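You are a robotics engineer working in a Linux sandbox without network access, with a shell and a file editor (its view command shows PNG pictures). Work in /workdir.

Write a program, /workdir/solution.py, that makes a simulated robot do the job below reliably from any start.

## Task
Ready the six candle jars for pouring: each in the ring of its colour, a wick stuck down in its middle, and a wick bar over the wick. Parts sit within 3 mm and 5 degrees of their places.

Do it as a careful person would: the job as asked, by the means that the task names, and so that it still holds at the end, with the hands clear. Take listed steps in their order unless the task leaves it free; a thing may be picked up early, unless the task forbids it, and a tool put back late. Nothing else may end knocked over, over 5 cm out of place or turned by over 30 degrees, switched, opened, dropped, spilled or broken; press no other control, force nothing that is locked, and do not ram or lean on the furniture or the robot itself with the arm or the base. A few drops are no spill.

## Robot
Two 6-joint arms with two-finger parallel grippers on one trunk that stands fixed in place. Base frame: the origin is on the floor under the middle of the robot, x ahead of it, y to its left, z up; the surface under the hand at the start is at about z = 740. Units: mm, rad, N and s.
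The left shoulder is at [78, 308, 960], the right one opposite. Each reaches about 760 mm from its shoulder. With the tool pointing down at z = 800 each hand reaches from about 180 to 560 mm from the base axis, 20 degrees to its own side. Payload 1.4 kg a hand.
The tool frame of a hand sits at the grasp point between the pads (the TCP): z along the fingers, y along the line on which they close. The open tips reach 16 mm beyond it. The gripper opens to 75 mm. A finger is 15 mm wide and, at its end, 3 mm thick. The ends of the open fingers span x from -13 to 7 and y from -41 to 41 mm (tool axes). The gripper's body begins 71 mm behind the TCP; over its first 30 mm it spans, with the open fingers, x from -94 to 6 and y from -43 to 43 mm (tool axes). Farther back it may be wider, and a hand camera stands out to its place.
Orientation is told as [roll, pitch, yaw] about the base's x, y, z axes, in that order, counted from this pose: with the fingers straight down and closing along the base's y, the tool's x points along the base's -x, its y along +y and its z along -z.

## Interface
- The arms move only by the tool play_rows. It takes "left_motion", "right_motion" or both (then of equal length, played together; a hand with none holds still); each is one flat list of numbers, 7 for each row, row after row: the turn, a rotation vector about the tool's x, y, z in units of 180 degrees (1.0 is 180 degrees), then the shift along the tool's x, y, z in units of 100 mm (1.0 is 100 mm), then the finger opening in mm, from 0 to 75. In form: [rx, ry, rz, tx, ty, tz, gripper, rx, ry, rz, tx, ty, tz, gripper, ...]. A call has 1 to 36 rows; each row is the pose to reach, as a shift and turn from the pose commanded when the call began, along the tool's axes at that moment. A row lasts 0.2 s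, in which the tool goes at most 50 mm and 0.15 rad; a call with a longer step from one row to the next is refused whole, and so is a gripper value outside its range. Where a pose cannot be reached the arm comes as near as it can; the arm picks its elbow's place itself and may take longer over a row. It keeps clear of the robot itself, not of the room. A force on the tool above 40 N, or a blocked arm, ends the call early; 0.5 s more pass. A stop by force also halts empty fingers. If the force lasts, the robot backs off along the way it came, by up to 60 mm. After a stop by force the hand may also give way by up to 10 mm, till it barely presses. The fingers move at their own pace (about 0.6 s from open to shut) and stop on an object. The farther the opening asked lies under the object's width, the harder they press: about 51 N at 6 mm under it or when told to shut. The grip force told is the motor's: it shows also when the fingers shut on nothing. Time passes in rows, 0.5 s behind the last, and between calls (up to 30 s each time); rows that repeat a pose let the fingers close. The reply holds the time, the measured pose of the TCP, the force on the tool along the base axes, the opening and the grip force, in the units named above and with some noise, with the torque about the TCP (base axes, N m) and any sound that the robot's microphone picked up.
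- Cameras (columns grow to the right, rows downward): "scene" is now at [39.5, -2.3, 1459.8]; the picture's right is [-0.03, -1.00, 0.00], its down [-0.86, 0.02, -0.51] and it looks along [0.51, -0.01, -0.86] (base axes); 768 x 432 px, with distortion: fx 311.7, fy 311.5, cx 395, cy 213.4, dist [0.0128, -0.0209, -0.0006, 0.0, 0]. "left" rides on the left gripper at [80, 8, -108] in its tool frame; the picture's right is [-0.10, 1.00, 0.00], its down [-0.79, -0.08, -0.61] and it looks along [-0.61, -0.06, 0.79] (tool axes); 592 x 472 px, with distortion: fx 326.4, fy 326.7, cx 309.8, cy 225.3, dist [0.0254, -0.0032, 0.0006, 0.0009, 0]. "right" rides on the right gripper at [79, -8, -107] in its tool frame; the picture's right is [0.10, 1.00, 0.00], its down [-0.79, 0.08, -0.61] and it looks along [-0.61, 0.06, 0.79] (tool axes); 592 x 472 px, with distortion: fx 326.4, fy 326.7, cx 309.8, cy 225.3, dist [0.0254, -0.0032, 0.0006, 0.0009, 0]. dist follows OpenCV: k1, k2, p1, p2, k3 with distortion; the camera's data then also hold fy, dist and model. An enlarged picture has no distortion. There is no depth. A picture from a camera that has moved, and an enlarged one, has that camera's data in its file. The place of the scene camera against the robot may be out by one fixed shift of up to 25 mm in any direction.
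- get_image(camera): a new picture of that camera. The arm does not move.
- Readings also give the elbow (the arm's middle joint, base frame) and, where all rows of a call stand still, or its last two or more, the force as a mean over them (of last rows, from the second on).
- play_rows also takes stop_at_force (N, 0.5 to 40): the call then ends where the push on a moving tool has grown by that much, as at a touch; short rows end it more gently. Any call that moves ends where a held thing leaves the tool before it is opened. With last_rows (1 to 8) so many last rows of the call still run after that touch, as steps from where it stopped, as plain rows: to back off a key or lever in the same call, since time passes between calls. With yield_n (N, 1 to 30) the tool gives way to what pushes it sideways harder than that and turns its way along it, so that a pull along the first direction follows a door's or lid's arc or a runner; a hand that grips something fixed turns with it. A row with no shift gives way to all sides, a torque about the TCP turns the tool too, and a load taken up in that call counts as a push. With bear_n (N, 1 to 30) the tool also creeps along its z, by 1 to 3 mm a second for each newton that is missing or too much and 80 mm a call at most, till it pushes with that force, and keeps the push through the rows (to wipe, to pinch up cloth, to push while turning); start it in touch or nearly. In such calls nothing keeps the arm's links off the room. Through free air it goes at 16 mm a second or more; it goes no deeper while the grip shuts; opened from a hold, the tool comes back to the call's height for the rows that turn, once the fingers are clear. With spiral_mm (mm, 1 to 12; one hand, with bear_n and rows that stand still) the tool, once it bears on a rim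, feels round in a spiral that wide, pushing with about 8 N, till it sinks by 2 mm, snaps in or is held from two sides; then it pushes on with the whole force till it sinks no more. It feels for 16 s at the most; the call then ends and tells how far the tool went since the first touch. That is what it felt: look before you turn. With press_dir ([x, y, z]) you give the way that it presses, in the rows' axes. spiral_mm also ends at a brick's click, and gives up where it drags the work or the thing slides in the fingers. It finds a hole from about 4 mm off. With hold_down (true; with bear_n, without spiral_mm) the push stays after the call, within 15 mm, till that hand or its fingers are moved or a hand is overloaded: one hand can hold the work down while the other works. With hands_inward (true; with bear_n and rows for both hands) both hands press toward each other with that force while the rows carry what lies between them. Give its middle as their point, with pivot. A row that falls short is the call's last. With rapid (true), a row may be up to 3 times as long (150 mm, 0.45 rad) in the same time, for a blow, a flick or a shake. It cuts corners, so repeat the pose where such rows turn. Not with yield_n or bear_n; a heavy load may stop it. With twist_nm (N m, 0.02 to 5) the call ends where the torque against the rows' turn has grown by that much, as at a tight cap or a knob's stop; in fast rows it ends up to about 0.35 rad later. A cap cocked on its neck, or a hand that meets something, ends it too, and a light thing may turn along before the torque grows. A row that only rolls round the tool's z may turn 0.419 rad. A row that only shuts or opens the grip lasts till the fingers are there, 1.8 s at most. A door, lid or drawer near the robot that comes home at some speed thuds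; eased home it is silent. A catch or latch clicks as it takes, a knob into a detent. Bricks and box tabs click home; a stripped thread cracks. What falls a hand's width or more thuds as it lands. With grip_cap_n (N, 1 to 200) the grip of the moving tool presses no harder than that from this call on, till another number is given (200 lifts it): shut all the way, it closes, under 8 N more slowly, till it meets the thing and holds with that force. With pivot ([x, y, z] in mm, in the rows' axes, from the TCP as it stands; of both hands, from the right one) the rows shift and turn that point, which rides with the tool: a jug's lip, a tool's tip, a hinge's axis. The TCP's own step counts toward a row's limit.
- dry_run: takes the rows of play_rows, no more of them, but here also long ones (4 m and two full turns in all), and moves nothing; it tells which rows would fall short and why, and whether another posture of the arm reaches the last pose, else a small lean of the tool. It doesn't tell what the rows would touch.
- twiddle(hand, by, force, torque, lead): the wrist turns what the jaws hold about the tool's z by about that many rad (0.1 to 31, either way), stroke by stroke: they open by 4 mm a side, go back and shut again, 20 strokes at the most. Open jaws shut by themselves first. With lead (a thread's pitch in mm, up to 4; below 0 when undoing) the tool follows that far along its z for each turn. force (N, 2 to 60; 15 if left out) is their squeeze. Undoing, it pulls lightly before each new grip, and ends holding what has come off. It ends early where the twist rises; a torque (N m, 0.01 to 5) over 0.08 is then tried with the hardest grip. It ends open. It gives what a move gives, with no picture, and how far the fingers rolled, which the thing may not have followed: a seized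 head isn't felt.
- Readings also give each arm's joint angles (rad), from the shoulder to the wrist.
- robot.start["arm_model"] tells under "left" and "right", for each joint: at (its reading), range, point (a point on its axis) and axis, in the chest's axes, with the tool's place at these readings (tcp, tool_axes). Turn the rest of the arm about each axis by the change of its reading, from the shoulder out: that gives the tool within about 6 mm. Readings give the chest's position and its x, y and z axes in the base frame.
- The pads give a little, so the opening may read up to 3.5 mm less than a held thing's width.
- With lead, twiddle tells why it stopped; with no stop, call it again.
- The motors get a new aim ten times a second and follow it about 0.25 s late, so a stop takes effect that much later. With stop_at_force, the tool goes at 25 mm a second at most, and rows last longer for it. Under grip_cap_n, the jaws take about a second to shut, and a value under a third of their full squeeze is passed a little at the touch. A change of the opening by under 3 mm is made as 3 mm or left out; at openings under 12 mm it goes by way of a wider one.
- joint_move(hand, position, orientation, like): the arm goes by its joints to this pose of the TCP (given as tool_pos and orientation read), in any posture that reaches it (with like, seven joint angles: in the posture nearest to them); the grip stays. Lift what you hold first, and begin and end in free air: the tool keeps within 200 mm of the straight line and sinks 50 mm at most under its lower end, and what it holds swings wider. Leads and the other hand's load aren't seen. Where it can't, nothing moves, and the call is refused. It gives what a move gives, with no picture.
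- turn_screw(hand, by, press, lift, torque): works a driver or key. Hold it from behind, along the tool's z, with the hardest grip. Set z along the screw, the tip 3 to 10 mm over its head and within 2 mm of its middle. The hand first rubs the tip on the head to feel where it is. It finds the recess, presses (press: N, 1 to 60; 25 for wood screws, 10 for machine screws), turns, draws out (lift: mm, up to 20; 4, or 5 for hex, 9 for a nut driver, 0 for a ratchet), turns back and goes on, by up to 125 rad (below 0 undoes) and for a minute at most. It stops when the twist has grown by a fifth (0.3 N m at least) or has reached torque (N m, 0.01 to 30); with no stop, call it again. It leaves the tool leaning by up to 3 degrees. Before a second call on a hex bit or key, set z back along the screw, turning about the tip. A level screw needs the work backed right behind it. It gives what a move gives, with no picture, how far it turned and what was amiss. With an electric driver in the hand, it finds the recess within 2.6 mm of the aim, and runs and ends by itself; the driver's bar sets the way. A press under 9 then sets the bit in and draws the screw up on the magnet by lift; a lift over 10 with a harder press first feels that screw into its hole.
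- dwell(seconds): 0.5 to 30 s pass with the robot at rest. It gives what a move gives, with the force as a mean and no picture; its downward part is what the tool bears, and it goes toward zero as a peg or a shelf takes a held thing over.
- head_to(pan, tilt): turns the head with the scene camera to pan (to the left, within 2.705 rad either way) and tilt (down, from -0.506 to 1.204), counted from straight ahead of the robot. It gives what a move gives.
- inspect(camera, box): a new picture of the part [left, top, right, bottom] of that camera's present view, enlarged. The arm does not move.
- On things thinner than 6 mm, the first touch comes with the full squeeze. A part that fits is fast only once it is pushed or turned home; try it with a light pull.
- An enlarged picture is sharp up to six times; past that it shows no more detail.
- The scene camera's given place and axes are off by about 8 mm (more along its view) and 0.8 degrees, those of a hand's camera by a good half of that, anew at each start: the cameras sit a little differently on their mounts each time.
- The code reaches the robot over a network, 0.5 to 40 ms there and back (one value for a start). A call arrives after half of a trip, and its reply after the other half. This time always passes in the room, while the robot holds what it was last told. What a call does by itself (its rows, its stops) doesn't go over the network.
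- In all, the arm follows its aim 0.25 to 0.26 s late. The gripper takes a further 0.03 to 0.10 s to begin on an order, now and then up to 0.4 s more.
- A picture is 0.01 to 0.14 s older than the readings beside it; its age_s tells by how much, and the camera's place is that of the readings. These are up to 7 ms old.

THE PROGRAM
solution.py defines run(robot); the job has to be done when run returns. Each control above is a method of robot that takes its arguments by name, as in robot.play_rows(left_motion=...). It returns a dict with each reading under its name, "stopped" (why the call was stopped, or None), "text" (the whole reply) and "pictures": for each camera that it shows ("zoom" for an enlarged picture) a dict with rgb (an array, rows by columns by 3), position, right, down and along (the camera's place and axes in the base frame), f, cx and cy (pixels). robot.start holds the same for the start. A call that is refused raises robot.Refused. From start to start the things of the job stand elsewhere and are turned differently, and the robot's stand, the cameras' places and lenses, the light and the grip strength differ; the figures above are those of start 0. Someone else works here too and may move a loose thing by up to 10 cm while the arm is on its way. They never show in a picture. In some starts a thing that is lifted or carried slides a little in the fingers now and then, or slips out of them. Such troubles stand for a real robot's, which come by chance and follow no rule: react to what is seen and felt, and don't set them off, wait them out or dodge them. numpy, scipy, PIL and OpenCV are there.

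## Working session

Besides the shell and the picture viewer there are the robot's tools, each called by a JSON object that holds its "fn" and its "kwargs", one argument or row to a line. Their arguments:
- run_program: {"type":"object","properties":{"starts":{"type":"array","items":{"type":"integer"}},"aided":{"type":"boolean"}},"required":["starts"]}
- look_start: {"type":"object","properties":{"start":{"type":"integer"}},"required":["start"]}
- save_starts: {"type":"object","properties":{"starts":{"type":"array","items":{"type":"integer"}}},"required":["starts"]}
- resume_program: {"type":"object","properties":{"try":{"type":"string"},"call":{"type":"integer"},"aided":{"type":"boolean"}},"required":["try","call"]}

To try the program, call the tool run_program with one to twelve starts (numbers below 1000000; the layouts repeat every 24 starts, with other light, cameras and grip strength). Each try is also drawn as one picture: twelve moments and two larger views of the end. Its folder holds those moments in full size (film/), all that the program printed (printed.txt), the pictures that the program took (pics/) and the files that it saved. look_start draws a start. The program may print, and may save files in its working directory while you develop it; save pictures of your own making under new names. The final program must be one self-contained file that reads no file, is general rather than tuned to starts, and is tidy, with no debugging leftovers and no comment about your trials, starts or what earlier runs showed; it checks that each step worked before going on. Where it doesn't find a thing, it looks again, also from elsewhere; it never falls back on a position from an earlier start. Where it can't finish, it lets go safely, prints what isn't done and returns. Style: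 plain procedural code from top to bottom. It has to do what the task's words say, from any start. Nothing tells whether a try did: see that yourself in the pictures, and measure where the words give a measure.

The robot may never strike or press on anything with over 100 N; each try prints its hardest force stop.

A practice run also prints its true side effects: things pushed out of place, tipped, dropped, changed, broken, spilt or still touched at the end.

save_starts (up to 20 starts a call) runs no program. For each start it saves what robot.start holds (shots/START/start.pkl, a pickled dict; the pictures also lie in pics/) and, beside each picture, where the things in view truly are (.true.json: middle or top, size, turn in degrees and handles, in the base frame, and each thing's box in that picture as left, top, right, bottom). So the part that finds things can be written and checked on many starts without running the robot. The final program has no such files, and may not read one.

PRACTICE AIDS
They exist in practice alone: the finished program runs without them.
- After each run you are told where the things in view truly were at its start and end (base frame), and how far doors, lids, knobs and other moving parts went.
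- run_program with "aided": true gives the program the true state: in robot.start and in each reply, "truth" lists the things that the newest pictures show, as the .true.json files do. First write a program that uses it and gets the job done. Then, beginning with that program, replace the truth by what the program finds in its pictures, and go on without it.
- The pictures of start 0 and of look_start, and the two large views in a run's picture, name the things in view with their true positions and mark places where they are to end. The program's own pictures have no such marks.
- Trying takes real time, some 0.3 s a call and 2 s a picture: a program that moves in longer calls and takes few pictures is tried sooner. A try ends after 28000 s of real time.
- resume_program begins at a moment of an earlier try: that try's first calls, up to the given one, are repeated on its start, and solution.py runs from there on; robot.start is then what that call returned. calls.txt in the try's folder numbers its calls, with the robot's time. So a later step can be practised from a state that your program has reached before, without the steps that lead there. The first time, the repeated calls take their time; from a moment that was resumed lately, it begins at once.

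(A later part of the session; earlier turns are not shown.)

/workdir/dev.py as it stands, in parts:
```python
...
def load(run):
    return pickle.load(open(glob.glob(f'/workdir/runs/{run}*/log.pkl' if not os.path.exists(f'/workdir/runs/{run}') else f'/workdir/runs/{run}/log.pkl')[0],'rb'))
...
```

```bash
cd /workdir && ls -lt --time-style=full-iso t1*.py exp2*.py rows*.pkl | head -40; cat exp29.py; cat t108.py t113.py
```

```text
-rw-r--r-- 1 agent agent   1031 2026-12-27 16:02:05.378952979 +0000 t116.py
-rw-r--r-- 1 agent agent   1237 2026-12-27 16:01:32.810954442 +0000 t115.py
-rw-r--r-- 1 agent agent    764 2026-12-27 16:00:03.620339998 +0000 t114.py
-rw-r--r-- 1 agent agent    540 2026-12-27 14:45:25.959159534 +0000 t113.py
-rw-r--r-- 1 agent agent   1147 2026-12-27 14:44:59.391160727 +0000 t112.py
-rw-r--r-- 1 agent agent   1079 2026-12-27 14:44:07.563163055 +0000 t111.py
-rw-r--r-- 1 agent agent    709 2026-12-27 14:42:59.083166130 +0000 t110.py
-rw-r--r-- 1 agent agent  53482 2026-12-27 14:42:41.415166923 +0000 rows108.pkl
-rw-r--r-- 1 agent agent   1806 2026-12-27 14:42:06.234779711 +0000 t108.py
-rw-r--r-- 1 agent agent    524 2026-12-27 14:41:57.939168876 +0000 t109.py
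-rw-r--r-- 1 agent agent    655 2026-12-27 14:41:16.983170715 +0000 t107.py
-rw-r--r-- 1 agent agent    605 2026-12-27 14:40:36.079721627 +0000 t106.py
-rw-r--r-- 1 agent agent    467 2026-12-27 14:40:25.183173041 +0000 t105.py
-rw-r--r-- 1 agent agent    494 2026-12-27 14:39:30.715175488 +0000 t104.py
-rw-r--r-- 1 agent agent  80451 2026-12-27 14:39:30.591175493 +0000 rows055.pkl
-rw-r--r-- 1 agent agent   7922 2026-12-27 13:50:11.490747823 +0000 exp29.py
-rw-r--r-- 1 agent agent    643 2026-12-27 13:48:40.407537674 +0000 t103.py
-rw-r--r-- 1 agent agent    512 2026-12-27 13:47:43.027315050 +0000 t102.py
-rw-r--r-- 1 agent agent   1121 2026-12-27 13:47:25.027315859 +0000 t101.py
-rw-r--r-- 1 agent agent    402 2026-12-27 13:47:06.551316688 +0000 t100.py
-rw-r--r-- 1 agent agent 105699 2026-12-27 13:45:54.867319908 +0000 rows054.pkl
-rw-r--r-- 1 agent agent   6784 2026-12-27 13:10:30.035386702 +0000 exp28.py
-rw-r--r-- 1 agent agent   5145 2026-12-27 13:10:30.015393623 +0000 exp28h.py
-rw-r--r-- 1 agent agent  80134 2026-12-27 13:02:04.075438054 +0000 rows053.pkl
-rw-r--r-- 1 agent agent   6225 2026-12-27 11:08:51.231743113 +0000 exp27.py
-rw-r--r-- 1 agent agent   1841 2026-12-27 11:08:51.227743113 +0000 exp27h.py
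-rw-r--r-- 1 agent agent   6131 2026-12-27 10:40:07.571820520 +0000 exp26.py
-rw-r--r-- 1 agent agent   3681 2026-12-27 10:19:32.743875975 +0000 exp25.py
-rw-r--r-- 1 agent agent  54830 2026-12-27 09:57:45.239934694 +0000 rows048.pkl
-rw-r--r-- 1 agent agent 392593 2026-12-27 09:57:16.051936004 +0000 rows049.pkl
-rw-r--r-- 1 agent agent   1890 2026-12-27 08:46:23.680126974 +0000 exp24.py
-rw-r--r-- 1 agent agent   4089 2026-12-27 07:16:55.559850216 +0000 exp23.py
-rw-r--r-- 1 agent agent   3297 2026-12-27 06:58:24.520417945 +0000 exp22a.py
-rw-r--r-- 1 agent agent   3322 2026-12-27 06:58:14.776456355 +0000 exp22.py
-rw-r--r-- 1 agent agent   1304 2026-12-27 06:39:53.372467846 +0000 exp21.py
-rw-r--r-- 1 agent agent   3759 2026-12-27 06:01:44.172570651 +0000 exp20.py
-rw-r--r-- 1 agent agent    953 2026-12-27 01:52:47.248209868 +0000 t19.py
-rw-r--r-- 1 agent agent    934 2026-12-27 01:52:17.561242785 +0000 t18.py
-rw-r--r-- 1 agent agent    856 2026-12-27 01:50:07.780362104 +0000 t17.py
-rw-r--r-- 1 agent agent    692 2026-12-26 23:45:26.869584573 +0000 t16.py
def parkall(scene):
    for arm in scene.arms: park(scene, arm)
def truth_near(truth, at, r=60):
    d = {}
    for t in sorted(truth or [], key=lambda t: -np.linalg.norm(np.array(t['centre']) - at)):
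        if np.linalg.norm(np.array(t['centre']) - at) < r: d[t['name'][-4:].strip()] = t
    return d
def peek(scene, near):
    pixels = project(scene.overview, block((45, 45), -20, 100) + near)
    box = [int(v) for v in (*pixels.min(0), *pixels.max(0))]
    d = truth_near(scene.robot.inspect(camera="scene", box=box).get("truth"), near + 45 * EZ, 55)
    return np.subtract(d['wick']['centre'], d['jar']['centre']) * [1, 1, 0] if 'jar' in d and 'wick' in d else None
def bond_stance(scene, ring):
    jar, bar = seated(scene, 'jar', ring), seated(scene, 'bar', ring)
    if not bar: return cheapest(all_stances(scene, 'jar', jar.pose, 'place', jar).values())
    found = []; columns = obstacles(scene, jar, bar); above = apply(bar.pose, part_skin('bar'))
    for arm, tilt, yaw in product(scene.arms, TILTS, range(-100, 101, 10)):
        part = pose(jar.pose[:3, 3], rz(yaw * DEG)); tool = part @ pose([0, 0, GRIP_HEIGHT['jar']], tool_axes(0, tilt))
        if within_limits(joints_for(arm, tool), 0.1):
            cost = stance_cost(arm, tool, 45.0, (68.0, THICKNESS['jar']), columns)
            if cost < np.inf:
                gap = min(clearance(columns_of('bar', bar.pose), apply(tool, hand_skin(arm.hand, w)[0])) for w in (68.0, THICKNESS['jar']))
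                if gap > 2.0: found.append(SimpleNamespace(arm=arm, hold=None, part=part, tool=tool, lift=45.0, opening=68.0, cost=cost + 40 / gap))
    return cheapest(found)
VARIANT='E'; MOST_LEAD=0.29
plain_see_load=see_load
def see_load(arm,kind,inside=None):
    try: return plain_see_load(arm,kind,inside)
    except Trouble:
        if kind!='jar' or not holds(arm,kind): raise
        view=look(arm); view.masked |= cover(view, [apply(view.tool @ arm.hold, piece) for piece in PIECES[kind]]); return view

def press_once(scene, wick, stance):
    arm = stance.arm; H = rz(heading(-stance.tool[:3, 0]))
    reach_for_wick(scene, wick, stance)
    start = pinch_place(scene, arm, wick.ring); q0 = arm.q.copy()
    grip(arm, "wick")
    q1, f0, roll, rest = arm.q.copy(), arm.force.copy(), tool_pose(arm)[2, 1] / DEG, arm.command.copy()
    foot = PINCH - PINCH_HEIGHT * tool_pose(arm)[2, :3]
    force = bear_down(arm, foot, 15.0)
    drift, felt = (pinch_place(scene, arm, wick.ring) - start), arm.force.copy(); q2 = arm.q.copy()
    back, q3, held, f1 = drift, arm.q.copy(), apply(tool_pose(arm), PINCH), arm.force.copy()
    if VARIANT == 'E':
        arm.grip = stance.opening; relax(arm, 1)
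    else:
        peak = arm.command + lead_for(arm, arm.q, foot, force - 18.0); rest = arm.q + arm.bias
        ease = [rest] if abs((peak - rest)[1:4].sum()) < 0.43 else [(peak + rest) / 2, rest]
        cmds = [(arm.command + peak) / 2, peak, peak] + ease; start_, rows = inv(forward(arm.hand, arm.command)), []
        for k, q in enumerate(cmds):
            T = start_ @ forward(arm.hand, q); rows += [*(rotvec(T[:3, :3]) / np.pi), *(T[:3, 3] / 100), 0.0 if k < 3 else stance.opening]
        arm.grip = stance.opening
        try: reply = arm.robot.play_rows(rapid=True, **{arm.hand + "_motion": [float(v) for v in rows]})
        except arm.robot.Refused as r: raise Trouble(str(r))
        arm.command = rest; take_readings(arm, reply)
        LOG.append(("play", arm.hand, reply["time_s"], arm.command.copy(), arm.q.copy(), arm.force, arm.width, reply["stopped"], {k:v for k,v in reply.items() if k in ("text","truth")}))
        if reply["stopped"]:
            note('STOP', None, reply['stopped']); synchronise(arm); set_grip(arm, stance.opening)
    wick.pose = shifted(wick.pose, drift * [1, 1, 0])
    note("PRESSED", None, wick.ring, dict(var=VARIANT, force=force, f0=f0 @ H, felt=felt[2], ff=felt @ H, f1=f1 @ H, drift=drift @ H, back=back @ H, roll=roll, h=start[2] - 26, rel=(apply(tool_pose(arm), PINCH) - held) @ H, tilt=np.arccos(-stance.tool[2, 2]) / DEG, bend=elbow_bend(q0) / DEG, grip=(q1 - q0) * 1e3, dq=(q2 - q1) * 1e3, dq2=(q3 - q2) * 1e3, dq3=(arm.q - q3) * 1e3, q=q0, hand=arm.hand, yaw=heading(-stance.tool[:3, 0]) / DEG))
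    return felt[2] > 0.6 * force and np.linalg.norm((drift @ H)[:2] / DRIFT_ALLOWED) < 1
def check_wick(scene, arm, wick):
    wick.good = True
def seat_one(scene,kind,ring):
    for _ in range(4):
        if is_done(scene,kind,ring) or (kind!='jar' and seated(scene,kind,ring)): return
        parkall(scene)
        if not seated(scene,kind,ring): survey(scene)
        things = [t for t in of_kind(scene, kind) if not t.good]
        if kind=='wick':
            w0=[t['centre'] for t in scene.robot.start['truth'] if 'tabbed' in t['name']][0]; things=sorted(things,key=lambda t: np.linalg.norm(t.pose[:2,3]-w0[:2]))[:3]
        if seated(scene,kind,ring): things=[seated(scene,kind,ring)]
        make_move(scene, move_to(scene, kind, ring, things, [ways_to_take(scene, t) for t in things]))
def offsets(at):
    d = truth_near([e for e in LOG if e[0] == 'look'][-1][7], at, 75)
    return {k: np.r_[np.subtract(d[k]['centre'], d['jar']['centre']), d[k]['tilt'], d[k]['yaw']] for k in ('wick', 'bar') if k in d and 'jar' in d}
def quick_test(scene, ring):
    jar, wick, bar = (seated(scene, k, ring) for k in KINDS); at = jar.pose[:3, 3].copy()
    stance = bond_stance(scene, ring); arm = stance.arm
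    for other in scene.arms:
        if other is not arm: park(scene, other)
    take(scene, jar, stance); a = offsets(at + 45 * EZ)
    scene.things = [t for t in scene.things if t is not wick and t is not bar]
    slide(arm, shifted(tool_pose(arm), 30 * EZ), 0.25, False)
    slide(arm, shifted(tool_pose(arm), 70 * EZ + (np.linalg.norm((shoulder(arm.hand) - at)[:2]) - 480) * unit((shoulder(arm.hand) - at) * [1, 1, 0])), 0.7)
    T = tool_pose(arm)
    options = [nudged(T, np.r_[0, 0, 0, s * 46 * DEG, 0, 0]) for s in (1, -1)]
    T2 = min(options, key=lambda X: strain(joints_for(arm, X)) + 1e3 * (not within_limits(joints_for(arm, X), 0.05)))
    slide(arm, T2, 0.6); slide(arm, T, 0.6)
    scene.tries['jar', ring] = 4
    try: place(scene, jar, stance, ring, False)
    except Trouble as t:
        note('SETBACK', None, str(t))
        if arm.hold is not None: raise
    c = offsets(at + 45 * EZ); jar.good = True
    stuck = bool(np.linalg.norm((a['wick'] - c['wick'])[:2]) < 3.1) if 'wick' in a and 'wick' in c else None
    note('RESULT', None, ring, stuck, a, c, wick.stuck)
    scene.things += [wick, bar]
    if 'wick' in c: wick.pose = pose(jar.pose[:3, 3] + JAR_FLOOR * EZ + c['wick'][:3] * [1, 1, 0])
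    wick.looks, wick.good, wick.stuck = 0, False, False
    return stuck
def run(robot):
    global VARIANT, PRESS_TRIES, WELL_CENTRED
    cv2.setNumThreads(1); PRESS_TRIES, WELL_CENTRED = 1, -1
    scene = SimpleNamespace(robot=robot, arms=[make_arm(robot, hand) for hand in SIDE], things=[], cards=[], setbacks=[], misses=[], tries=Counter())
    set_up(scene); rng=np.random.default_rng(); ring=int(rng.choice([0,1,2,0,1,2,5])); out=''
    try:
        for kind in KINDS: seat_one(scene, kind, ring)
        wick = seated(scene, 'wick', ring)
        LOG.append(("things", pickle.dumps([scene.things, scene.board, scene.cards, scene.poster, [a.calibration for a in scene.arms]])))
        for VARIANT in 'EHHEEHHE':
            scene.setbacks = []; note('TRIAL', None, ring, VARIANT)
            for _ in range(2):
                try: press_wick(scene, wick); break
                except Trouble as t: note('SETBACK', None, str(t))
            else: out += ' %s-' % VARIANT; continue
            ok = wick.stuck
            out += ' %s%s%s' % (VARIANT, {True: '+', False: 'FAIL', None: '?'}[quick_test(scene, ring)], '' if ok else '!'); save_log()
    except Exception as e:
        import traceback; print(traceback.format_exc()[-300:])
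    print(ring, out); save_log()
from dev import *
import sys
rows=[]
def ridge(view,T,low):
    points,_=straight_edge(low*EZ,(WICK_HEIGHT-2)*EZ,1.5); points=apply(T,points)
    across=2.0*WICK_RADIUS*unit(np.cross(T[:3,2],T[:3,3]-view.camera[:3,3]))
    left,centre,right=(colours_at(view,points+side*across) for side in(-1,0,1))
    shown=sample(view.masked,project(view,points))==0
    return np.mean(((centre-left)*(centre-right)).sum(1)[shown]>view.noise**2) if shown.any() else 0
for s in range(48,60):
    L=load('053_start%d'%s); V=views_of(L); jar={}; cache=(None,None); bond=False
    for e in L:
        if e[0]=='start truth': break
        if e[0]!='note' or e[1]!='seat' or V[e[2]][0]!='look': continue
        shape,T,P,sup,cnt,ring=e[3]
        if shape=='jar': jar[e[2],ring]=P; continue
        if 'wick' not in shape or (e[2],ring) not in jar: continue
        if cache[0]!=e[2]: cache=(e[2],get_view(V[e[2]]))
        v=cache[1]; J=jar[e[2],ring]; tr=V[e[2]][7] or []
        js=[t for t in tr if t['name'].endswith('jar')]; ws=[t for t in tr if t['name'].endswith('wick')]
        at=J[:3,3]+30*EZ
        if not js or not ws: continue
        j=min(js,key=lambda t:np.linalg.norm(t['centre']-at)); w=min(ws,key=lambda t:np.linalg.norm(np.subtract(t['centre'],j['centre'])))
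        if np.linalg.norm(j['centre']-at)>42 or np.linalg.norm(np.subtract(w['centre'],j['centre']))>40: continue
        S=rz(heading((P-v.camera)[:3,3]))
        err=((P[:3,3]-J[:3,3])-np.subtract(w['centre'],j['centre']))@S
        e2=fit(v,'wick end',T,leeway((0,2,0),0,S)); err2=((e2.pose[:3,3]-J[:3,3])-np.subtract(w['centre'],j['centre']))@S
        rows.append((s,e[2],shape=='wick end',sup,err[1],ridge(v,P,66),e2.support,err2[1],ridge(v,e2.pose,66),w['tilt'],err[0]))
R=np.array(rows,float); pickle.dump(R,open('rows108.pkl','wb'))
import pickle,glob,os,collections
tot=collections.Counter(); 
for run in sorted(glob.glob('runs/0[1-5]*')):
    f=run+'/log.pkl'
    if not os.path.exists(f): continue
    try: L=pickle.load(open(f,'rb'))
    except Exception: continue
    kind=None; t=0; n=0
    for e in L:
        if e[0]=='play': t=e[2]
        if e[0]=='note' and e[1]=='grip': kind=e[3][0]; tot[str(kind)[:5]]+=1; tg=t
        if e[0]=='play' and e[7] and 'left the tool' in e[7]: print(run[5:],int(t),kind,'%.0f s after grip'%(t-tg) if kind else '',e[6])
print(tot)
```

```bash
cd /workdir && ls runs | cut -c1-3 | uniq -c | tail -22; grep -c RESULT runs/05*/notes.txt | grep -v ":0" | head -70
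```

```text
      1 035
      1 036
      1 037
      1 038
      1 039
      1 040
     12 041
      1 042
      1 043
      1 044
     12 045
      1 046
      1 047
     12 048
     12 049
      1 050
     10 051
     12 052
     12 053
     12 054
     10 055
     12 056
runs/052_start0/notes.txt:1
runs/052_start1/notes.txt:5
runs/052_start10/notes.txt:5
runs/052_start11/notes.txt:5
runs/052_start19/notes.txt:5
runs/052_start3/notes.txt:5
runs/052_start4/notes.txt:5
runs/052_start5/notes.txt:5
runs/052_start6/notes.txt:5
runs/052_start7/notes.txt:5
runs/052_start8/notes.txt:5
runs/053_start48/notes.txt:6
runs/053_start49/notes.txt:5
runs/053_start50/notes.txt:6
runs/053_start51/notes.txt:6
runs/053_start52/notes.txt:6
runs/053_start53/notes.txt:6
runs/053_start54/notes.txt:6
runs/053_start55/notes.txt:6
runs/053_start56/notes.txt:6
runs/053_start57/notes.txt:6
runs/053_start58/notes.txt:6
runs/053_start59/notes.txt:6
runs/054_start1/notes.txt:8
runs/054_start19/notes.txt:8
runs/054_start3/notes.txt:8
runs/054_start48/notes.txt:7
runs/054_start5/notes.txt:1
runs/054_start52/notes.txt:7
runs/054_start53/notes.txt:8
runs/054_start56/notes.txt:8
runs/054_start57/notes.txt:7
runs/054_start58/notes.txt:8
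runs/054_start7/notes.txt:8
runs/055_start1/notes.txt:8
runs/055_start19/notes.txt:8
runs/055_start2/notes.txt:5
runs/055_start3/notes.txt:4
runs/055_start5/notes.txt:8
runs/055_start56/notes.txt:8
runs/055_start58/notes.txt:3
runs/055_start61/notes.txt:8
runs/055_start62/notes.txt:8
runs/056_start84/notes.txt:6
runs/056_start85/notes.txt:6
runs/056_start86/notes.txt:5
runs/056_start87/notes.txt:6
runs/056_start88/notes.txt:5
runs/056_start89/notes.txt:6
runs/056_start90/notes.txt:6
runs/056_start91/notes.txt:6
runs/056_start92/notes.txt:6
runs/056_start93/notes.txt:6
runs/056_start94/notes.txt:6
runs/056_start95/notes.txt:6
```

```bash
cd /workdir && cat > t117.py <<'EOF'
from dev import *
np.set_printoptions(precision=1,suppress=True,linewidth=220,sign=' ',floatmode='fixed')
rows=[]
for run in sorted(glob.glob('runs/05[3456]_*')):
    try: L=load(run[5:])
    except Exception: continue
    last={}; t=0; stop=False
    for e in L:
        if e[0]=='play': t=e[2]
        if e[0]=='note' and e[1]=='PRESSED': last[e[3][0]]=(t,e[3][1])
        if e[0]=='note' and e[1]=='RESULT' and e[3][1] is not None and e[3][0] in last:
            r=e[3][0]; tt,d=last.pop(r)
            if 'rel' not in d: continue
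            rows.append(dict(run=run[5:],ring=r,ok=e[3][1],t=tt,**d))
pickle.dump(rows,open('rows117.pkl','wb'))
import collections
groups=collections.defaultdict(list)
for r in rows: groups[r['run'][:3],r.get('var','-')].append(r)
for k,g in sorted(groups.items()):
    z=np.array([r['rel'][2] for r in g]); ok=np.array([r['ok'] for r in g])
    print(k,len(g),'fails',(~ok).sum(),'rel z median %.1f'%np.median(z),'fail z',z[~ok])
    for r in g:
        if not r['ok']: print('     ',r['run'],r['ring'],'F%.0f/%.0f'%(r['force'],r['felt']),'drift',r['drift'][:2],'rel',r['rel'],'h %.1f tilt %d bend %d'%(r['h'],r['tilt']+.5,r['bend']))
EOF
python3 t117.py
```

```text
('053', '-') 71 fails 20 rel z median 0.0 fail z [-2.8  1.5 -2.8  1.2  1.2 -2.8 -3.0  1.0 -1.8 -2.1  0.5 -2.2 -0.8 -2.2 -1.2  0.1  1.2 -2.4 -1.2  2.2]
      053_start48 0 F12/14 drift [ 0.2  0.0] rel [-2.3  0.5 -2.8] h -1.4 tilt 33 bend 43
      053_start49 5 F13/14 drift [ 0.2 -0.3] rel [-0.3 -0.6  1.5] h 0.6 tilt 5 bend 46
      053_start50 5 F13/14 drift [ 0.4  0.1] rel [-3.2 -0.4 -2.8] h 0.8 tilt 25 bend 55
      053_start51 3 F13/14 drift [ 0.2 -0.3] rel [ 0.1 -0.8  1.2] h 0.6 tilt 25 bend 75
      053_start51 1 F10/12 drift [-0.4 -0.1] rel [ 0.5 -0.5  1.2] h 3.7 tilt 40 bend 52
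      053_start52 2 F12/12 drift [ 0.7 -0.1] rel [-2.7  0.1 -2.8] h 2.3 tilt 33 bend 43
      053_start52 1 F10/11 drift [ 0.7  0.3] rel [-3.5  0.1 -3.0] h 2.1 tilt 40 bend 43
      053_start53 4 F13/15 drift [-0.0 -0.2] rel [-0.7 -0.3  1.0] h 1.7 tilt 25 bend 68
      053_start54 3 F13/15 drift [ 0.1 -0.0] rel [-0.9  0.0 -1.8] h 3.7 tilt 25 bend 45
      053_start55 3 F13/14 drift [ 0.2 -0.1] rel [-1.9 -0.1 -2.1] h 3.5 tilt 25 bend 53
      053_start55 2 F13/12 drift [-0.2  0.2] rel [-2.2  1.1  0.5] h 2.5 tilt 25 bend 66
      053_start56 5 F13/15 drift [ 0.7  0.0] rel [-5.9 -0.3 -2.2] h 0.6 tilt 25 bend 64
      053_start56 4 F13/15 drift [ 0.1  0.0] rel [-0.5 -0.4 -0.8] h 0.2 tilt 25 bend 70
      053_start56 0 F13/16 drift [ 0.3 -0.2] rel [-0.8 -0.1 -2.2] h 0.2 tilt 25 bend 43
      053_start56 2 F10/11 drift [-0.2 -0.1] rel [-3.4 -0.4 -1.2] h 2.2 tilt 33 bend 47
      053_start56 1 F13/14 drift [ 0.7 -0.2] rel [-0.4 -0.5  0.1] h 2.5 tilt 33 bend 48
      053_start57 5 F13/14 drift [ 0.2 -0.3] rel [ 0.6 -0.7  1.2] h 0.6 tilt 25 bend 63
      053_start58 4 F13/13 drift [-0.2 -0.1] rel [-1.8 -0.2 -2.4] h 0.9 tilt 25 bend 72
      053_start58 1 F12/13 drift [ 0.2 -0.1] rel [-2.1 -0.4 -1.2] h -1.1 tilt 33 bend 56
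      053_start59 0 F10/10 drift [ 0.2 -0.4] rel [-0.3 -0.6  2.2] h 2.1 tilt 33 bend 53
('054', np.str_('A')) 16 fails 14 rel z median 0.0 fail z [ 0.0  0.1  0.4  0.0  0.1 -0.0  0.0 -0.4  0.0  0.3  0.1  0.0 -0.0 -0.3]
      054_start1 2 F13/15 drift [-0.7 -0.1] rel [ 0.0  0.0  0.0] h 2.8 tilt 25 bend 45
      054_start1 2 F13/15 drift [ 3.0  1.1] rel [-0.0  0.0  0.1] h -3.0 tilt 25 bend 47
      054_start19 1 F11/12 drift [ 0.4 -0.4] rel [ 0.7 -0.1  0.4] h -0.3 tilt 33 bend 48
      054_start3 0 F13/15 drift [ 1.3 -0.4] rel [ 0.1 -0.1  0.0] h 3.2 tilt 25 bend 40
      054_start3 0 F13/14 drift [ 0.9  0.1] rel [-0.0  0.0  0.1] h 3.4 tilt 25 bend 38
      054_start5 0 F13/16 drift [ 0.2  0.1] rel [-0.0 -0.0 -0.0] h -0.0 tilt 25 bend 49
      054_start52 0 F10/11 drift [ 0.1  0.0] rel [-0.1  0.0  0.0] h 2.5 tilt 40 bend 45
      054_start52 0 F10/11 drift [ 1.0 -0.5] rel [-0.5  0.0 -0.4] h 4.9 tilt 40 bend 43
      054_start53 0 F13/14 drift [ 1.0 -0.5] rel [ 0.1  0.1  0.0] h 3.1 tilt 25 bend 46
      054_start53 0 F13/14 drift [ 0.5  0.1] rel [ 1.1 -0.4  0.3] h 2.1 tilt 25 bend 48
      054_start56 2 F10/11 drift [ 0.2 -0.0] rel [ 0.1  0.0  0.1] h 1.1 tilt 33 bend 46
      054_start56 2 F12/14 drift [ 0.2 -0.4] rel [-0.1  0.0  0.0] h -0.5 tilt 40 bend 44
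      054_start57 2 F11/11 drift [ 0.5 -0.2] rel [ 0.1 -0.0 -0.0] h 2.3 tilt 33 bend 46
      054_start58 0 F12/14 drift [-0.2  0.2] rel [-0.5 -0.0 -0.3] h -0.9 tilt 33 bend 49
('054', np.str_('B')) 16 fails 5 rel z median -5.3 fail z [-6.7 -5.6 -4.3  3.4  1.4]
      054_start1 2 F13/13 drift [ 0.1 -0.1] rel [-3.3 -0.6 -6.7] h 1.7 tilt 25 bend 42
      054_start19 1 F11/13 drift [ 0.3 -0.2] rel [-2.1  0.1 -5.6] h 1.1 tilt 33 bend 48
      054_start53 0 F13/15 drift [-0.0 -2.2] rel [-1.8  0.1 -4.3] h 2.1 tilt 25 bend 48
      054_start56 2 F11/13 drift [ 0.9 -0.1] rel [ 1.3 -0.2  3.4] h 3.0 tilt 33 bend 40
      054_start56 2 F11/11 drift [-1.9 -0.4] rel [-1.7 -0.6  1.4] h 1.1 tilt 33 bend 48
('054', np.str_('C')) 15 fails 4 rel z median 1.7 fail z [-1.9  2.4  1.7 -0.7]
      054_start3 0 F13/12 drift [ 0.3 -0.0] rel [-2.8 -0.3 -1.9] h 1.0 tilt 25 bend 31
      054_start56 2 F11/11 drift [ 0.7 -0.5] rel [ 0.8 -0.2  2.4] h 3.4 tilt 33 bend 43
      054_start56 2 F10/12 drift [ 0.8 -0.3] rel [-0.9  1.4  1.7] h 4.2 tilt 33 bend 47
      054_start58 0 F12/14 drift [ 0.8 -0.1] rel [-1.0 -0.4 -0.7] h -1.3 tilt 33 bend 49
('054', np.str_('D')) 16 fails 8 rel z median 0.1 fail z [-0.4  0.1  1.9 -3.7 -1.5  0.4  1.6 -0.5]
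      054_start1 2 F13/16 drift [-0.4  0.8] rel [-1.9  0.1 -0.4] h -0.4 tilt 25 bend 46
      054_start1 2 F13/15 drift [ 0.7 -0.0] rel [ 0.2 -0.2  0.1] h 2.3 tilt 25 bend 44
      054_start19 1 F11/12 drift [ 0.7  0.3] rel [ 0.6 -0.1  1.9] h -0.1 tilt 33 bend 49
      054_start3 0 F13/14 drift [ 0.1 -0.4] rel [-1.2 -0.2 -3.7] h -4.3 tilt 25 bend 41
      054_start3 0 F13/12 drift [ 0.8 -1.1] rel [-1.2 -0.3 -1.5] h 0.7 tilt 25 bend 34
      054_start56 2 F11/11 drift [ 0.5  0.4] rel [ 0.6 -0.0  0.4] h 1.2 tilt 33 bend 44
      054_start56 2 F11/12 drift [-0.4  0.3] rel [-0.6 -0.1  1.6] h -4.7 tilt 33 bend 47
      054_start58 0 F12/14 drift [-1.0 -0.3] rel [-0.4 -0.0 -0.5] h 2.4 tilt 33 bend 46
('055', 'E') 30 fails 2 rel z median -2.5 fail z [-6.4 -3.4]
      055_start56 2 F13/15 drift [ 1.6 -0.2] rel [-0.1 -0.6 -6.4] h 1.9 tilt 40 bend 45
      055_start61 5 F15/16 drift [-0.4 -0.1] rel [-2.4  0.5 -3.4] h -0.4 tilt 25 bend 60
('055', 'H') 30 fails 4 rel z median -5.2 fail z [-6.3 -6.6 -6.9 -2.5]
      055_start1 0 F15/16 drift [-0.1  0.8] rel [-5.5  1.1 -6.3] h 1.5 tilt 25 bend 46
      055_start1 0 F15/15 drift [ 1.2  0.0] rel [-5.3  0.5 -6.6] h 3.0 tilt 25 bend 42
      055_start1 0 F15/16 drift [ 0.7  0.2] rel [-3.8  1.1 -6.9] h 4.2 tilt 25 bend 45
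      055_start3 5 F15/15 drift [ 0.5  0.1] rel [ 0.3  0.6 -2.5] h 1.3 tilt 25 bend 77
('056', '-') 58 fails 3 rel z median -3.9 fail z [ 5.0 -1.9 -3.0]
      056_start88 3 F15/14 drift [ 0.5  0.0] rel [ 1.1 -0.1  5.0] h 1.4 tilt 5 bend 49
      056_start93 0 F14/14 drift [ 1.4  0.1] rel [-1.7  0.9 -1.9] h -0.1 tilt 25 bend 49
      056_start93 2 F15/16 drift [ 0.5  0.6] rel [-4.2  0.4 -3.0] h 1.4 tilt 25 bend 50
```

```bash
cd /workdir && sed -n 1,60p exp28.py | grep -n -A32 "def press_once" | head -60
```

```text
26:def press_once(scene, wick, stance):
27-    arm = stance.arm; H = rz(heading(-stance.tool[:3, 0]))
28-    reach_for_wick(scene, wick, stance)
29-    start = pinch_place(scene, arm, wick.ring); q0 = arm.q.copy()
30-    grip(arm, "wick")
31-    q1, f0, roll, rest = arm.q.copy(), arm.force.copy(), tool_pose(arm)[2, 1] / DEG, arm.command.copy()
32-    foot = PINCH - PINCH_HEIGHT * tool_pose(arm)[2, :3]
33-    force = bear_down(arm, foot, FIRM_PRESS)
34-    drift, felt = (pinch_place(scene, arm, wick.ring) - start), arm.force.copy(); q2 = arm.q.copy()
35-    if VARIANT == 'A': play(arm, list(np.linspace(arm.command, rest, 9)[1:]) + [rest] * 3)
36-    else: bear_down(arm, foot, 3.0 if VARIANT == 'D' else 6.0)
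37-    back, q3, held, f1 = pinch_place(scene, arm, wick.ring) - start, arm.q.copy(), apply(tool_pose(arm), PINCH), arm.force.copy()
38-    arm.grip = stance.opening; plunge = np.zeros(3)
39-    if VARIANT == 'A': play(arm, [arm.command] * 2)
40-    elif VARIANT == 'B':
41-        play(arm, [arm.command] * 2 + [q3 + arm.bias], rapid=True)
42-    else: relax(arm, 1)
43-    wick.pose = shifted(wick.pose, drift * [1, 1, 0])
44-    note("PRESSED", None, wick.ring, dict(var=VARIANT, force=force, f0=f0 @ H, felt=felt[2], ff=felt @ H, f1=f1 @ H, drift=drift @ H, back=back @ H, roll=roll, h=start[2] - 26, rel=(apply(tool_pose(arm), PINCH) - held) @ H, tilt=np.arccos(-stance.tool[2, 2]) / DEG, bend=elbow_bend(q0) / DEG, grip=(q1 - q0) * 1e3, dq=(q2 - q1) * 1e3, dq2=(q3 - q2) * 1e3, dq3=(arm.q - q3) * 1e3, q=q0, hand=arm.hand, yaw=heading(-stance.tool[:3, 0]) / DEG))
45-    return felt[2] > 0.6 * force and np.linalg.norm((drift @ H)[:2] / DRIFT_ALLOWED) < 1
46-def check_wick(scene, arm, wick):
47-    wick.good = True
48-def seat_one(scene,kind,ring):
49-    for _ in range(4):
50-        if is_done(scene,kind,ring) or (kind!='jar' and seated(scene,kind,ring)): return
51-        parkall(scene)
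52-        if not seated(scene,kind,ring): survey(scene)
53-        things = [t for t in of_kind(scene, kind) if not t.good]
54-        if seated(scene,kind,ring): things=[seated(scene,kind,ring)]
55-        make_move(scene, move_to(scene, kind, ring, things, [ways_to_take(scene, t) for t in things]))
56-def offsets(at):
57-    d = truth_near([e for e in LOG if e[0] == 'look'][-1][7], at, 75)
58-    return {k: np.r_[np.subtract(d[k]['centre'], d['jar']['centre']), d[k]['tilt'], d[k]['yaw']] for k in ('wick', 'bar') if k in d and 'jar' in d}
```

```bash
cd /workdir && cat t115.py; cat > t118.py <<'EOF'
from dev import *
np.set_printoptions(precision=1,suppress=True,linewidth=220,sign=' ',floatmode='fixed')
for run in sorted(glob.glob('runs/055_*')):
    L=load(run[5:]); last=None; out=[]
    for e in L:
        if e[0]=='note' and e[1]=='PRESSED': last=e[3][1]
        if e[0]=='note' and e[1]=='RESULT' and e[3][1] is not None and last:
            a=e[3][2]
            print(run[-2:],e[3][0],last['var'],'ok  ' if e[3][1] else 'FAIL','wick',a['wick'][:2],'bar',a['bar'][[0,1,4]] if 'bar' in a else None,'drift',last['drift'][:2],'rel',last['rel'],'ff',last['ff'],'roll %.2f yaw %d'%(last['roll'],last['yaw']))
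EOF
python3 t118.py
```

```text
from dev import *
import collections
for group in ('053','054','055','056'):
    T=collections.defaultdict(lambda:[0,0]); fails=[]
    for run in sorted(glob.glob('runs/%s_*'%group)):
        L=load(run[5:]); last={}; side={}
        for e in L:
            if e[0]!='note': continue
            if e[1]=='PRESSED': last[e[3][0]]=e[3][1]
            if e[1]=='SIDE': side[e[3][0]]=e[3][2]
            if e[1]=='RESULT' and e[3][1] is not None and e[3][0] in last:
                r=e[3][0]; d=last[r]
                if group in('053','056'):
                    if np.isnan(e[3][3]).any() or e[3][2] is None: continue
                    off=e[3][2][:2]
                else:
                    if 'wick' not in e[3][2]: continue
                    off=e[3][2]['wick'][:2]
                k=(d.get('var',''),round(float(np.linalg.norm(off)),1)); T[k][0]+=1; T[k][1]+=not e[3][1]
                if not e[3][1] and r in side: fails.append((run[-2:],r,off.tolist(),side[r].round(1).tolist()))
                elif group=='056' and np.linalg.norm(side[r])>1.7: print('   ok',run[-2:],r,off,side[r],np.linalg.norm(side[r]).round(1))
    print(group,' '.join('%s%s:%d/%d'%(k[0],k[1],v[1],v[0]) for k,v in sorted(T.items()))); print(fails)
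t1 0 E ok   wick [ 1.0 -2.0] bar [  0.0   0.0 -91.0] drift [ 3.7 -0.2] rel [-0.2  0.9  0.4] ff [ 4.8 -0.5 15.1] roll 0.15 yaw -23
t1 0 H FAIL wick [ 5.0  2.0] bar [  3.0   0.0 -94.0] drift [-0.1  0.8] rel [-5.5  1.1 -6.3] ff [-2.2  0.2 15.8] roll -0.00 yaw -23
t1 0 H ok   wick [ 0.0 -4.0] bar [ -2.0   0.0 -95.0] drift [ 1.2  0.5] rel [  9.9   0.8  12.2] ff [  4.8   0.2  16.6] roll 0.04 yaw -24
t1 0 E ok   wick [-2.0 -3.0] bar [  0.0  -1.0 -95.0] drift [ 0.8  0.5] rel [-0.4  1.0 -1.7] ff [-0.9  0.5 14.9] roll -0.13 yaw -24
t1 0 E ok   wick [-1.0 -4.0] bar [ -2.0   0.0 -95.0] drift [ 1.1  0.8] rel [-0.8  0.6 -1.9] ff [ 3.5 -1.2 16.4] roll -0.07 yaw -24
t1 0 H FAIL wick [-2.0 -3.0] bar [ -1.0  -1.0 -94.0] drift [ 1.2  0.0] rel [-5.3  0.5 -6.6] ff [ 0.2 -0.5 15.0] roll -0.03 yaw -23
t1 0 H FAIL wick [-1.0 -1.0] bar [  1.0   1.0 -92.0] drift [ 0.7  0.2] rel [-3.8  1.1 -6.9] ff [-1.2 -0.2 15.6] roll -0.01 yaw -22
t1 0 E ok   wick [ 0.0 -2.0] bar [  0.0  -1.0 -92.0] drift [ 0.4  0.2] rel [ 0.9  1.0  1.0] ff [-3.8 -1.3 13.8] roll 0.06 yaw -38
19 5 E ok   wick [ 0.0 -1.0] bar [  2.0   0.0  89.0] drift [-0.2  0.2] rel [-1.1  0.1  1.7] ff [-3.5  0.5 14.3] roll -0.02 yaw 27
19 5 H ok   wick [ 0.0 -1.0] bar [ 0.0 -1.0 87.0] drift [ 0.5 -0.1] rel [-2.9  0.3 -4.7] ff [  0.5   0.2  16.3] roll -0.02 yaw 27
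19 5 H ok   wick [ 1.0 -1.0] bar [  0.0   1.0  85.0] drift [ 0.7 -0.1] rel [-3.5  0.6 -4.2] ff [  2.2   0.3  15.8] roll -0.06 yaw 27
19 5 E ok   wick [ 2.0  0.0] bar [ 1.0 -1.0 88.0] drift [ 1.7  0.2] rel [ 1.4  0.8  0.2] ff [  3.0   0.2  15.9] roll -0.02 yaw 12
19 5 E ok   wick [-1.0 -2.0] bar [  1.0   0.0  88.0] drift [ 0.5  0.2] rel [-2.2  0.2 -6.2] ff [-0.1  1.4 15.3] roll -0.04 yaw 27
19 5 H ok   wick [ 1.0 -2.0] bar [ 2.0 -1.0 86.0] drift [ 0.1  0.1] rel [-2.9  0.1 -7.4] ff [ 0.4 -0.0 15.8] roll 0.07 yaw 27
19 5 H ok   wick [ 0.0 -1.0] bar [  1.0   0.0  81.0] drift [-0.3  0.3] rel [-2.7  0.0 -5.2] ff [-2.9 -0.1 14.8] roll 0.03 yaw 26
19 5 E ok   wick [ 0.0 -1.0] bar [-2.0  0.0 78.0] drift [ 2.3  0.5] rel [-1.8  0.3  2.1] ff [ 2.9 -0.6 17.0] roll 0.14 yaw 27
t2 0 E ok   wick [ 0.0 -2.0] bar [  0.0   0.0  90.0] drift [ 0.5 -0.1] rel [-3.8  0.1 -8.4] ff [ 0.3 -0.1 15.7] roll -0.00 yaw -12
t2 0 H ok   wick [-1.0 -1.0] bar [  1.0   0.0  90.0] drift [ 0.5  0.0] rel [-3.3  0.1 -7.6] ff [-0.8  0.7 17.1] roll 0.04 yaw -12
t2 0 H ok   wick [ 1.0 -4.0] bar [ 0.0 -1.0 89.0] drift [ 0.7 -0.1] rel [-1.6  0.1 -7.0] ff [-0.4 -0.2 17.0] roll 0.01 yaw -12
t2 0 E ok   wick [ 1.0 -1.0] bar [  0.0   0.0  88.0] drift [ 1.1  1.0] rel [-2.4  0.4 -9.0] ff [  1.2   0.5  16.4] roll 0.10 yaw -12
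t2 0 E ok   wick [-2.0 -1.0] bar [  0.0   0.0  87.0] drift [-0.9 -0.2] rel [-2.1  0.2 -7.3] ff [-0.5 -0.3 16.0] roll 0.02 yaw -12
t3 5 E ok   wick [ 1.0  0.0] bar [  1.0   1.0  90.0] drift [ 0.2  0.1] rel [-1.9 -1.3 -0.6] ff [-2.8 -3.6 15.3] roll -0.42 yaw -24
t3 5 H ok   wick [ 2.0  0.0] bar [  1.0   1.0  91.0] drift [ 0.6  0.5] rel [-3.4 -3.3 -5.3] ff [-2.9 -2.8 15.6] roll -0.06 yaw -24
t3 5 H FAIL wick [-2.0  1.0] bar [  0.0   1.0  90.0] drift [ 0.5  0.1] rel [ 0.3  0.6 -2.5] ff [-1.1 -0.4 15.0] roll -0.01 yaw 25
t3 5 E ok   wick [-1.0  1.0] bar [  0.0   1.0  88.0] drift [ 0.6  0.4] rel [-6.9 -0.3 -6.7] ff [  0.2   1.3  17.2] roll -0.02 yaw 26
t5 0 E ok   wick [-1.0  1.0] bar [ -1.0   0.0 -90.0] drift [ 0.5  0.1] rel [-5.2  0.3 -7.3] ff [-0.6  0.0 15.8] roll 0.09 yaw -15
t5 0 H ok   wick [-1.0  1.0] bar [  0.0  -1.0 -90.0] drift [ 1.8  0.3] rel [-4.6  0.5 -8.5] ff [ 0.7 -0.5 15.7] roll 0.12 yaw -15
t5 0 H ok   wick [ 1.0  0.0] bar [  1.0   1.0 -91.0] drift [ 0.7  0.1] rel [-3.1 -0.0 -8.8] ff [-1.3  0.1 15.7] roll -0.01 yaw -15
t5 0 E ok   wick [-1.0 -4.0] bar [  1.0  -1.0 -91.0] drift [ 0.8 -0.4] rel [ 0.4 -0.6  0.1] ff [ 2.6 -0.5 17.5] roll 0.21 yaw -15
t5 0 E ok   wick [ 0.0  0.0] bar [  1.0  -1.0 -89.0] drift [ 0.3  0.7] rel [-4.4 -0.2 -6.3] ff [ 2.5 -0.4 17.3] roll 0.11 yaw -16
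t5 0 H ok   wick [ 0.0  0.0] bar [  1.0   0.0 -90.0] drift [ 0.7 -0.1] rel [-2.6  0.0 -4.6] ff [  2.4   0.4  16.3] roll 0.05 yaw -15
t5 0 H ok   wick [ 1.0  0.0] bar [  1.0   0.0 -88.0] drift [ 1.0 -0.1] rel [-3.6  0.1 -9.1] ff [-2.1  0.2 16.4] roll -0.19 yaw -15
t5 0 E ok   wick [ 1.0  2.0] bar [  1.0   0.0 -86.0] drift [ 1.1 -0.1] rel [ 1.2 -0.0  0.7] ff [-4.1 -0.1 14.5] roll 0.11 yaw -15
56 2 E ok   wick [-2.0 -2.0] bar [  0.0   1.0  90.0] drift [-1.3  0.2] rel [-2.3 -0.4  0.4] ff [ 2.4 -1.3 13.6] roll -0.03 yaw 29
56 2 H ok   wick [ 0.0  1.0] bar [-1.0  1.0 86.0] drift [-3.1  0.6] rel [ 2.2  0.1  3.4] ff [-2.8  0.5 13.1] roll 0.05 yaw 29
56 2 H ok   wick [ 2.0  0.0] bar [  1.0   1.0  85.0] drift [ 0.2 -0.3] rel [-2.3  0.1 -0.0] ff [ 1.5 -1.3 13.5] roll 0.05 yaw 29
56 2 E ok   wick [ 1.0  1.0] bar [  1.0   1.0  84.0] drift [ 1.1  0.2] rel [-2.1 -0.0 -3.2] ff [-5.5 -0.7 12.5] roll 0.06 yaw 29
56 2 E ok   wick [-1.0  0.0] bar [  0.0   0.0  82.0] drift [-2.7 -0.2] rel [-2.6 -0.3 -1.4] ff [-1.6  0.8 11.5] roll 0.11 yaw 29
56 2 H ok   wick [-3.0 -2.0] bar [-1.0  1.0 84.0] drift [-1.1 -0.6] rel [-3.6  0.3 -2.6] ff [-0.6 -0.0 13.0] roll -0.07 yaw 29
56 2 H ok   wick [ 0.0  1.0] bar [  1.0   0.0  82.0] drift [ 0.4  0.6] rel [ 4.6  2.2  3.5] ff [  0.6   0.2  12.0] roll 0.13 yaw 29
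56 2 E FAIL wick [ 3.0  0.0] bar [  2.0   0.0  81.0] drift [ 1.6 -0.2] rel [-0.1 -0.6 -6.4] ff [-1.4  0.0 15.3] roll -0.03 yaw -32
58 0 E ok   wick [ 1.0  1.0] bar None drift [-1.4  0.6] rel [-0.5 -1.4  0.5] ff [  4.1   0.2  14.7] roll 0.12 yaw -28
58 0 H ok   wick [ 0.0  1.0] bar None drift [-1.1 -0.2] rel [-4.2 -0.5 -5.5] ff [  2.4   0.5  13.9] roll -0.12 yaw -27
58 0 H ok   wick [ 1.0  0.0] bar None drift [-1.7 -0.3] rel [-2.0 -0.5 -4.1] ff [  2.5   0.3  15.2] roll -0.00 yaw -27
61 5 E ok   wick [ 1.0 -1.0] bar None drift [-0.1  0.4] rel [-3.6  0.6 -4.6] ff [  0.2   1.0  16.2] roll -0.14 yaw 34
61 5 H ok   wick [ 1.0  0.0] bar None drift [ 0.7  0.0] rel [-2.3  0.6 -5.2] ff [-2.6 -0.1 15.5] roll 0.04 yaw 34
61 5 H ok   wick [-1.0 -1.0] bar None drift [ 0.3  0.1] rel [-2.2  0.9 -6.4] ff [  0.8   1.3  16.1] roll 0.09 yaw 34
61 5 E FAIL wick [-3.0  3.0] bar None drift [-0.4 -0.1] rel [-2.4  0.5 -3.4] ff [  0.5   0.9  15.9] roll -0.20 yaw 34
61 5 E ok   wick [ 0.0  1.0] bar None drift [-0.0 -0.1] rel [-3.5 -1.1 -7.5] ff [-0.6 -0.4 16.0] roll 0.05 yaw -37
61 5 H ok   wick [ 0.0 -1.0] bar None drift [ 0.4 -0.1] rel [-4.5  0.5 -5.4] ff [-0.4  0.1 15.5] roll 0.03 yaw 34
61 5 H ok   wick [ 1.0  0.0] bar None drift [ 0.4  0.5] rel [-0.2  1.1 -5.5] ff [-0.1 -0.4 15.9] roll 0.09 yaw 34
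61 5 E ok   wick [ 1.0  1.0] bar None drift [ 0.4  0.3] rel [-4.6  0.3 -7.0] ff [-0.5  1.3 16.9] roll -0.07 yaw 34
62 5 E ok   wick [ 1.0  0.0] bar [  1.0   1.0  92.0] drift [ 0.1  0.7] rel [-2.3 -0.0 -1.3] ff [  3.8   0.3  16.7] roll -0.18 yaw 13
62 5 H ok   wick [ 0.0 -1.0] bar [  1.0   0.0  91.0] drift [ 0.3 -0.4] rel [-3.7 -0.8 -4.5] ff [-1.6 -0.1 16.5] roll -0.05 yaw 13
62 5 H ok   wick [ 0.0 -1.0] bar [  2.0   0.0  93.0] drift [ 0.8  0.1] rel [-1.1  0.4 -1.0] ff [-3.6 -1.7 14.8] roll -0.12 yaw 13
62 5 E ok   wick [ 0.0  0.0] bar [  0.0   0.0  92.0] drift [ 0.5  0.3] rel [-3.0 -1.2 -9.3] ff [  1.8   1.5  16.3] roll -0.20 yaw -1
62 5 E ok   wick [ 1.0 -1.0] bar [  2.0   0.0  94.0] drift [ 0.4  0.4] rel [-3.7 -0.7 -7.7] ff [-0.5 -0.6 15.3] roll -0.19 yaw 13
62 5 H ok   wick [ 0.0  0.0] bar [  0.0   0.0  95.0] drift [ 0.7  0.2] rel [-4.1 -0.4 -4.7] ff [  2.6   0.2  15.6] roll -0.08 yaw 12
62 5 H ok   wick [ 0.0  1.0] bar [-1.0  1.0 95.0] drift [ 0.7  0.1] rel [-0.9 -0.2 -7.5] ff [  5.0   0.6  16.7] roll -0.07 yaw 12
62 5 E ok   wick [-1.0 -2.0] bar [  0.0  -1.0 100.0] drift [ 0.6  0.4] rel [-3.8 -0.5 -0.5] ff [  3.8   0.6  16.4] roll -0.03 yaw 13
```

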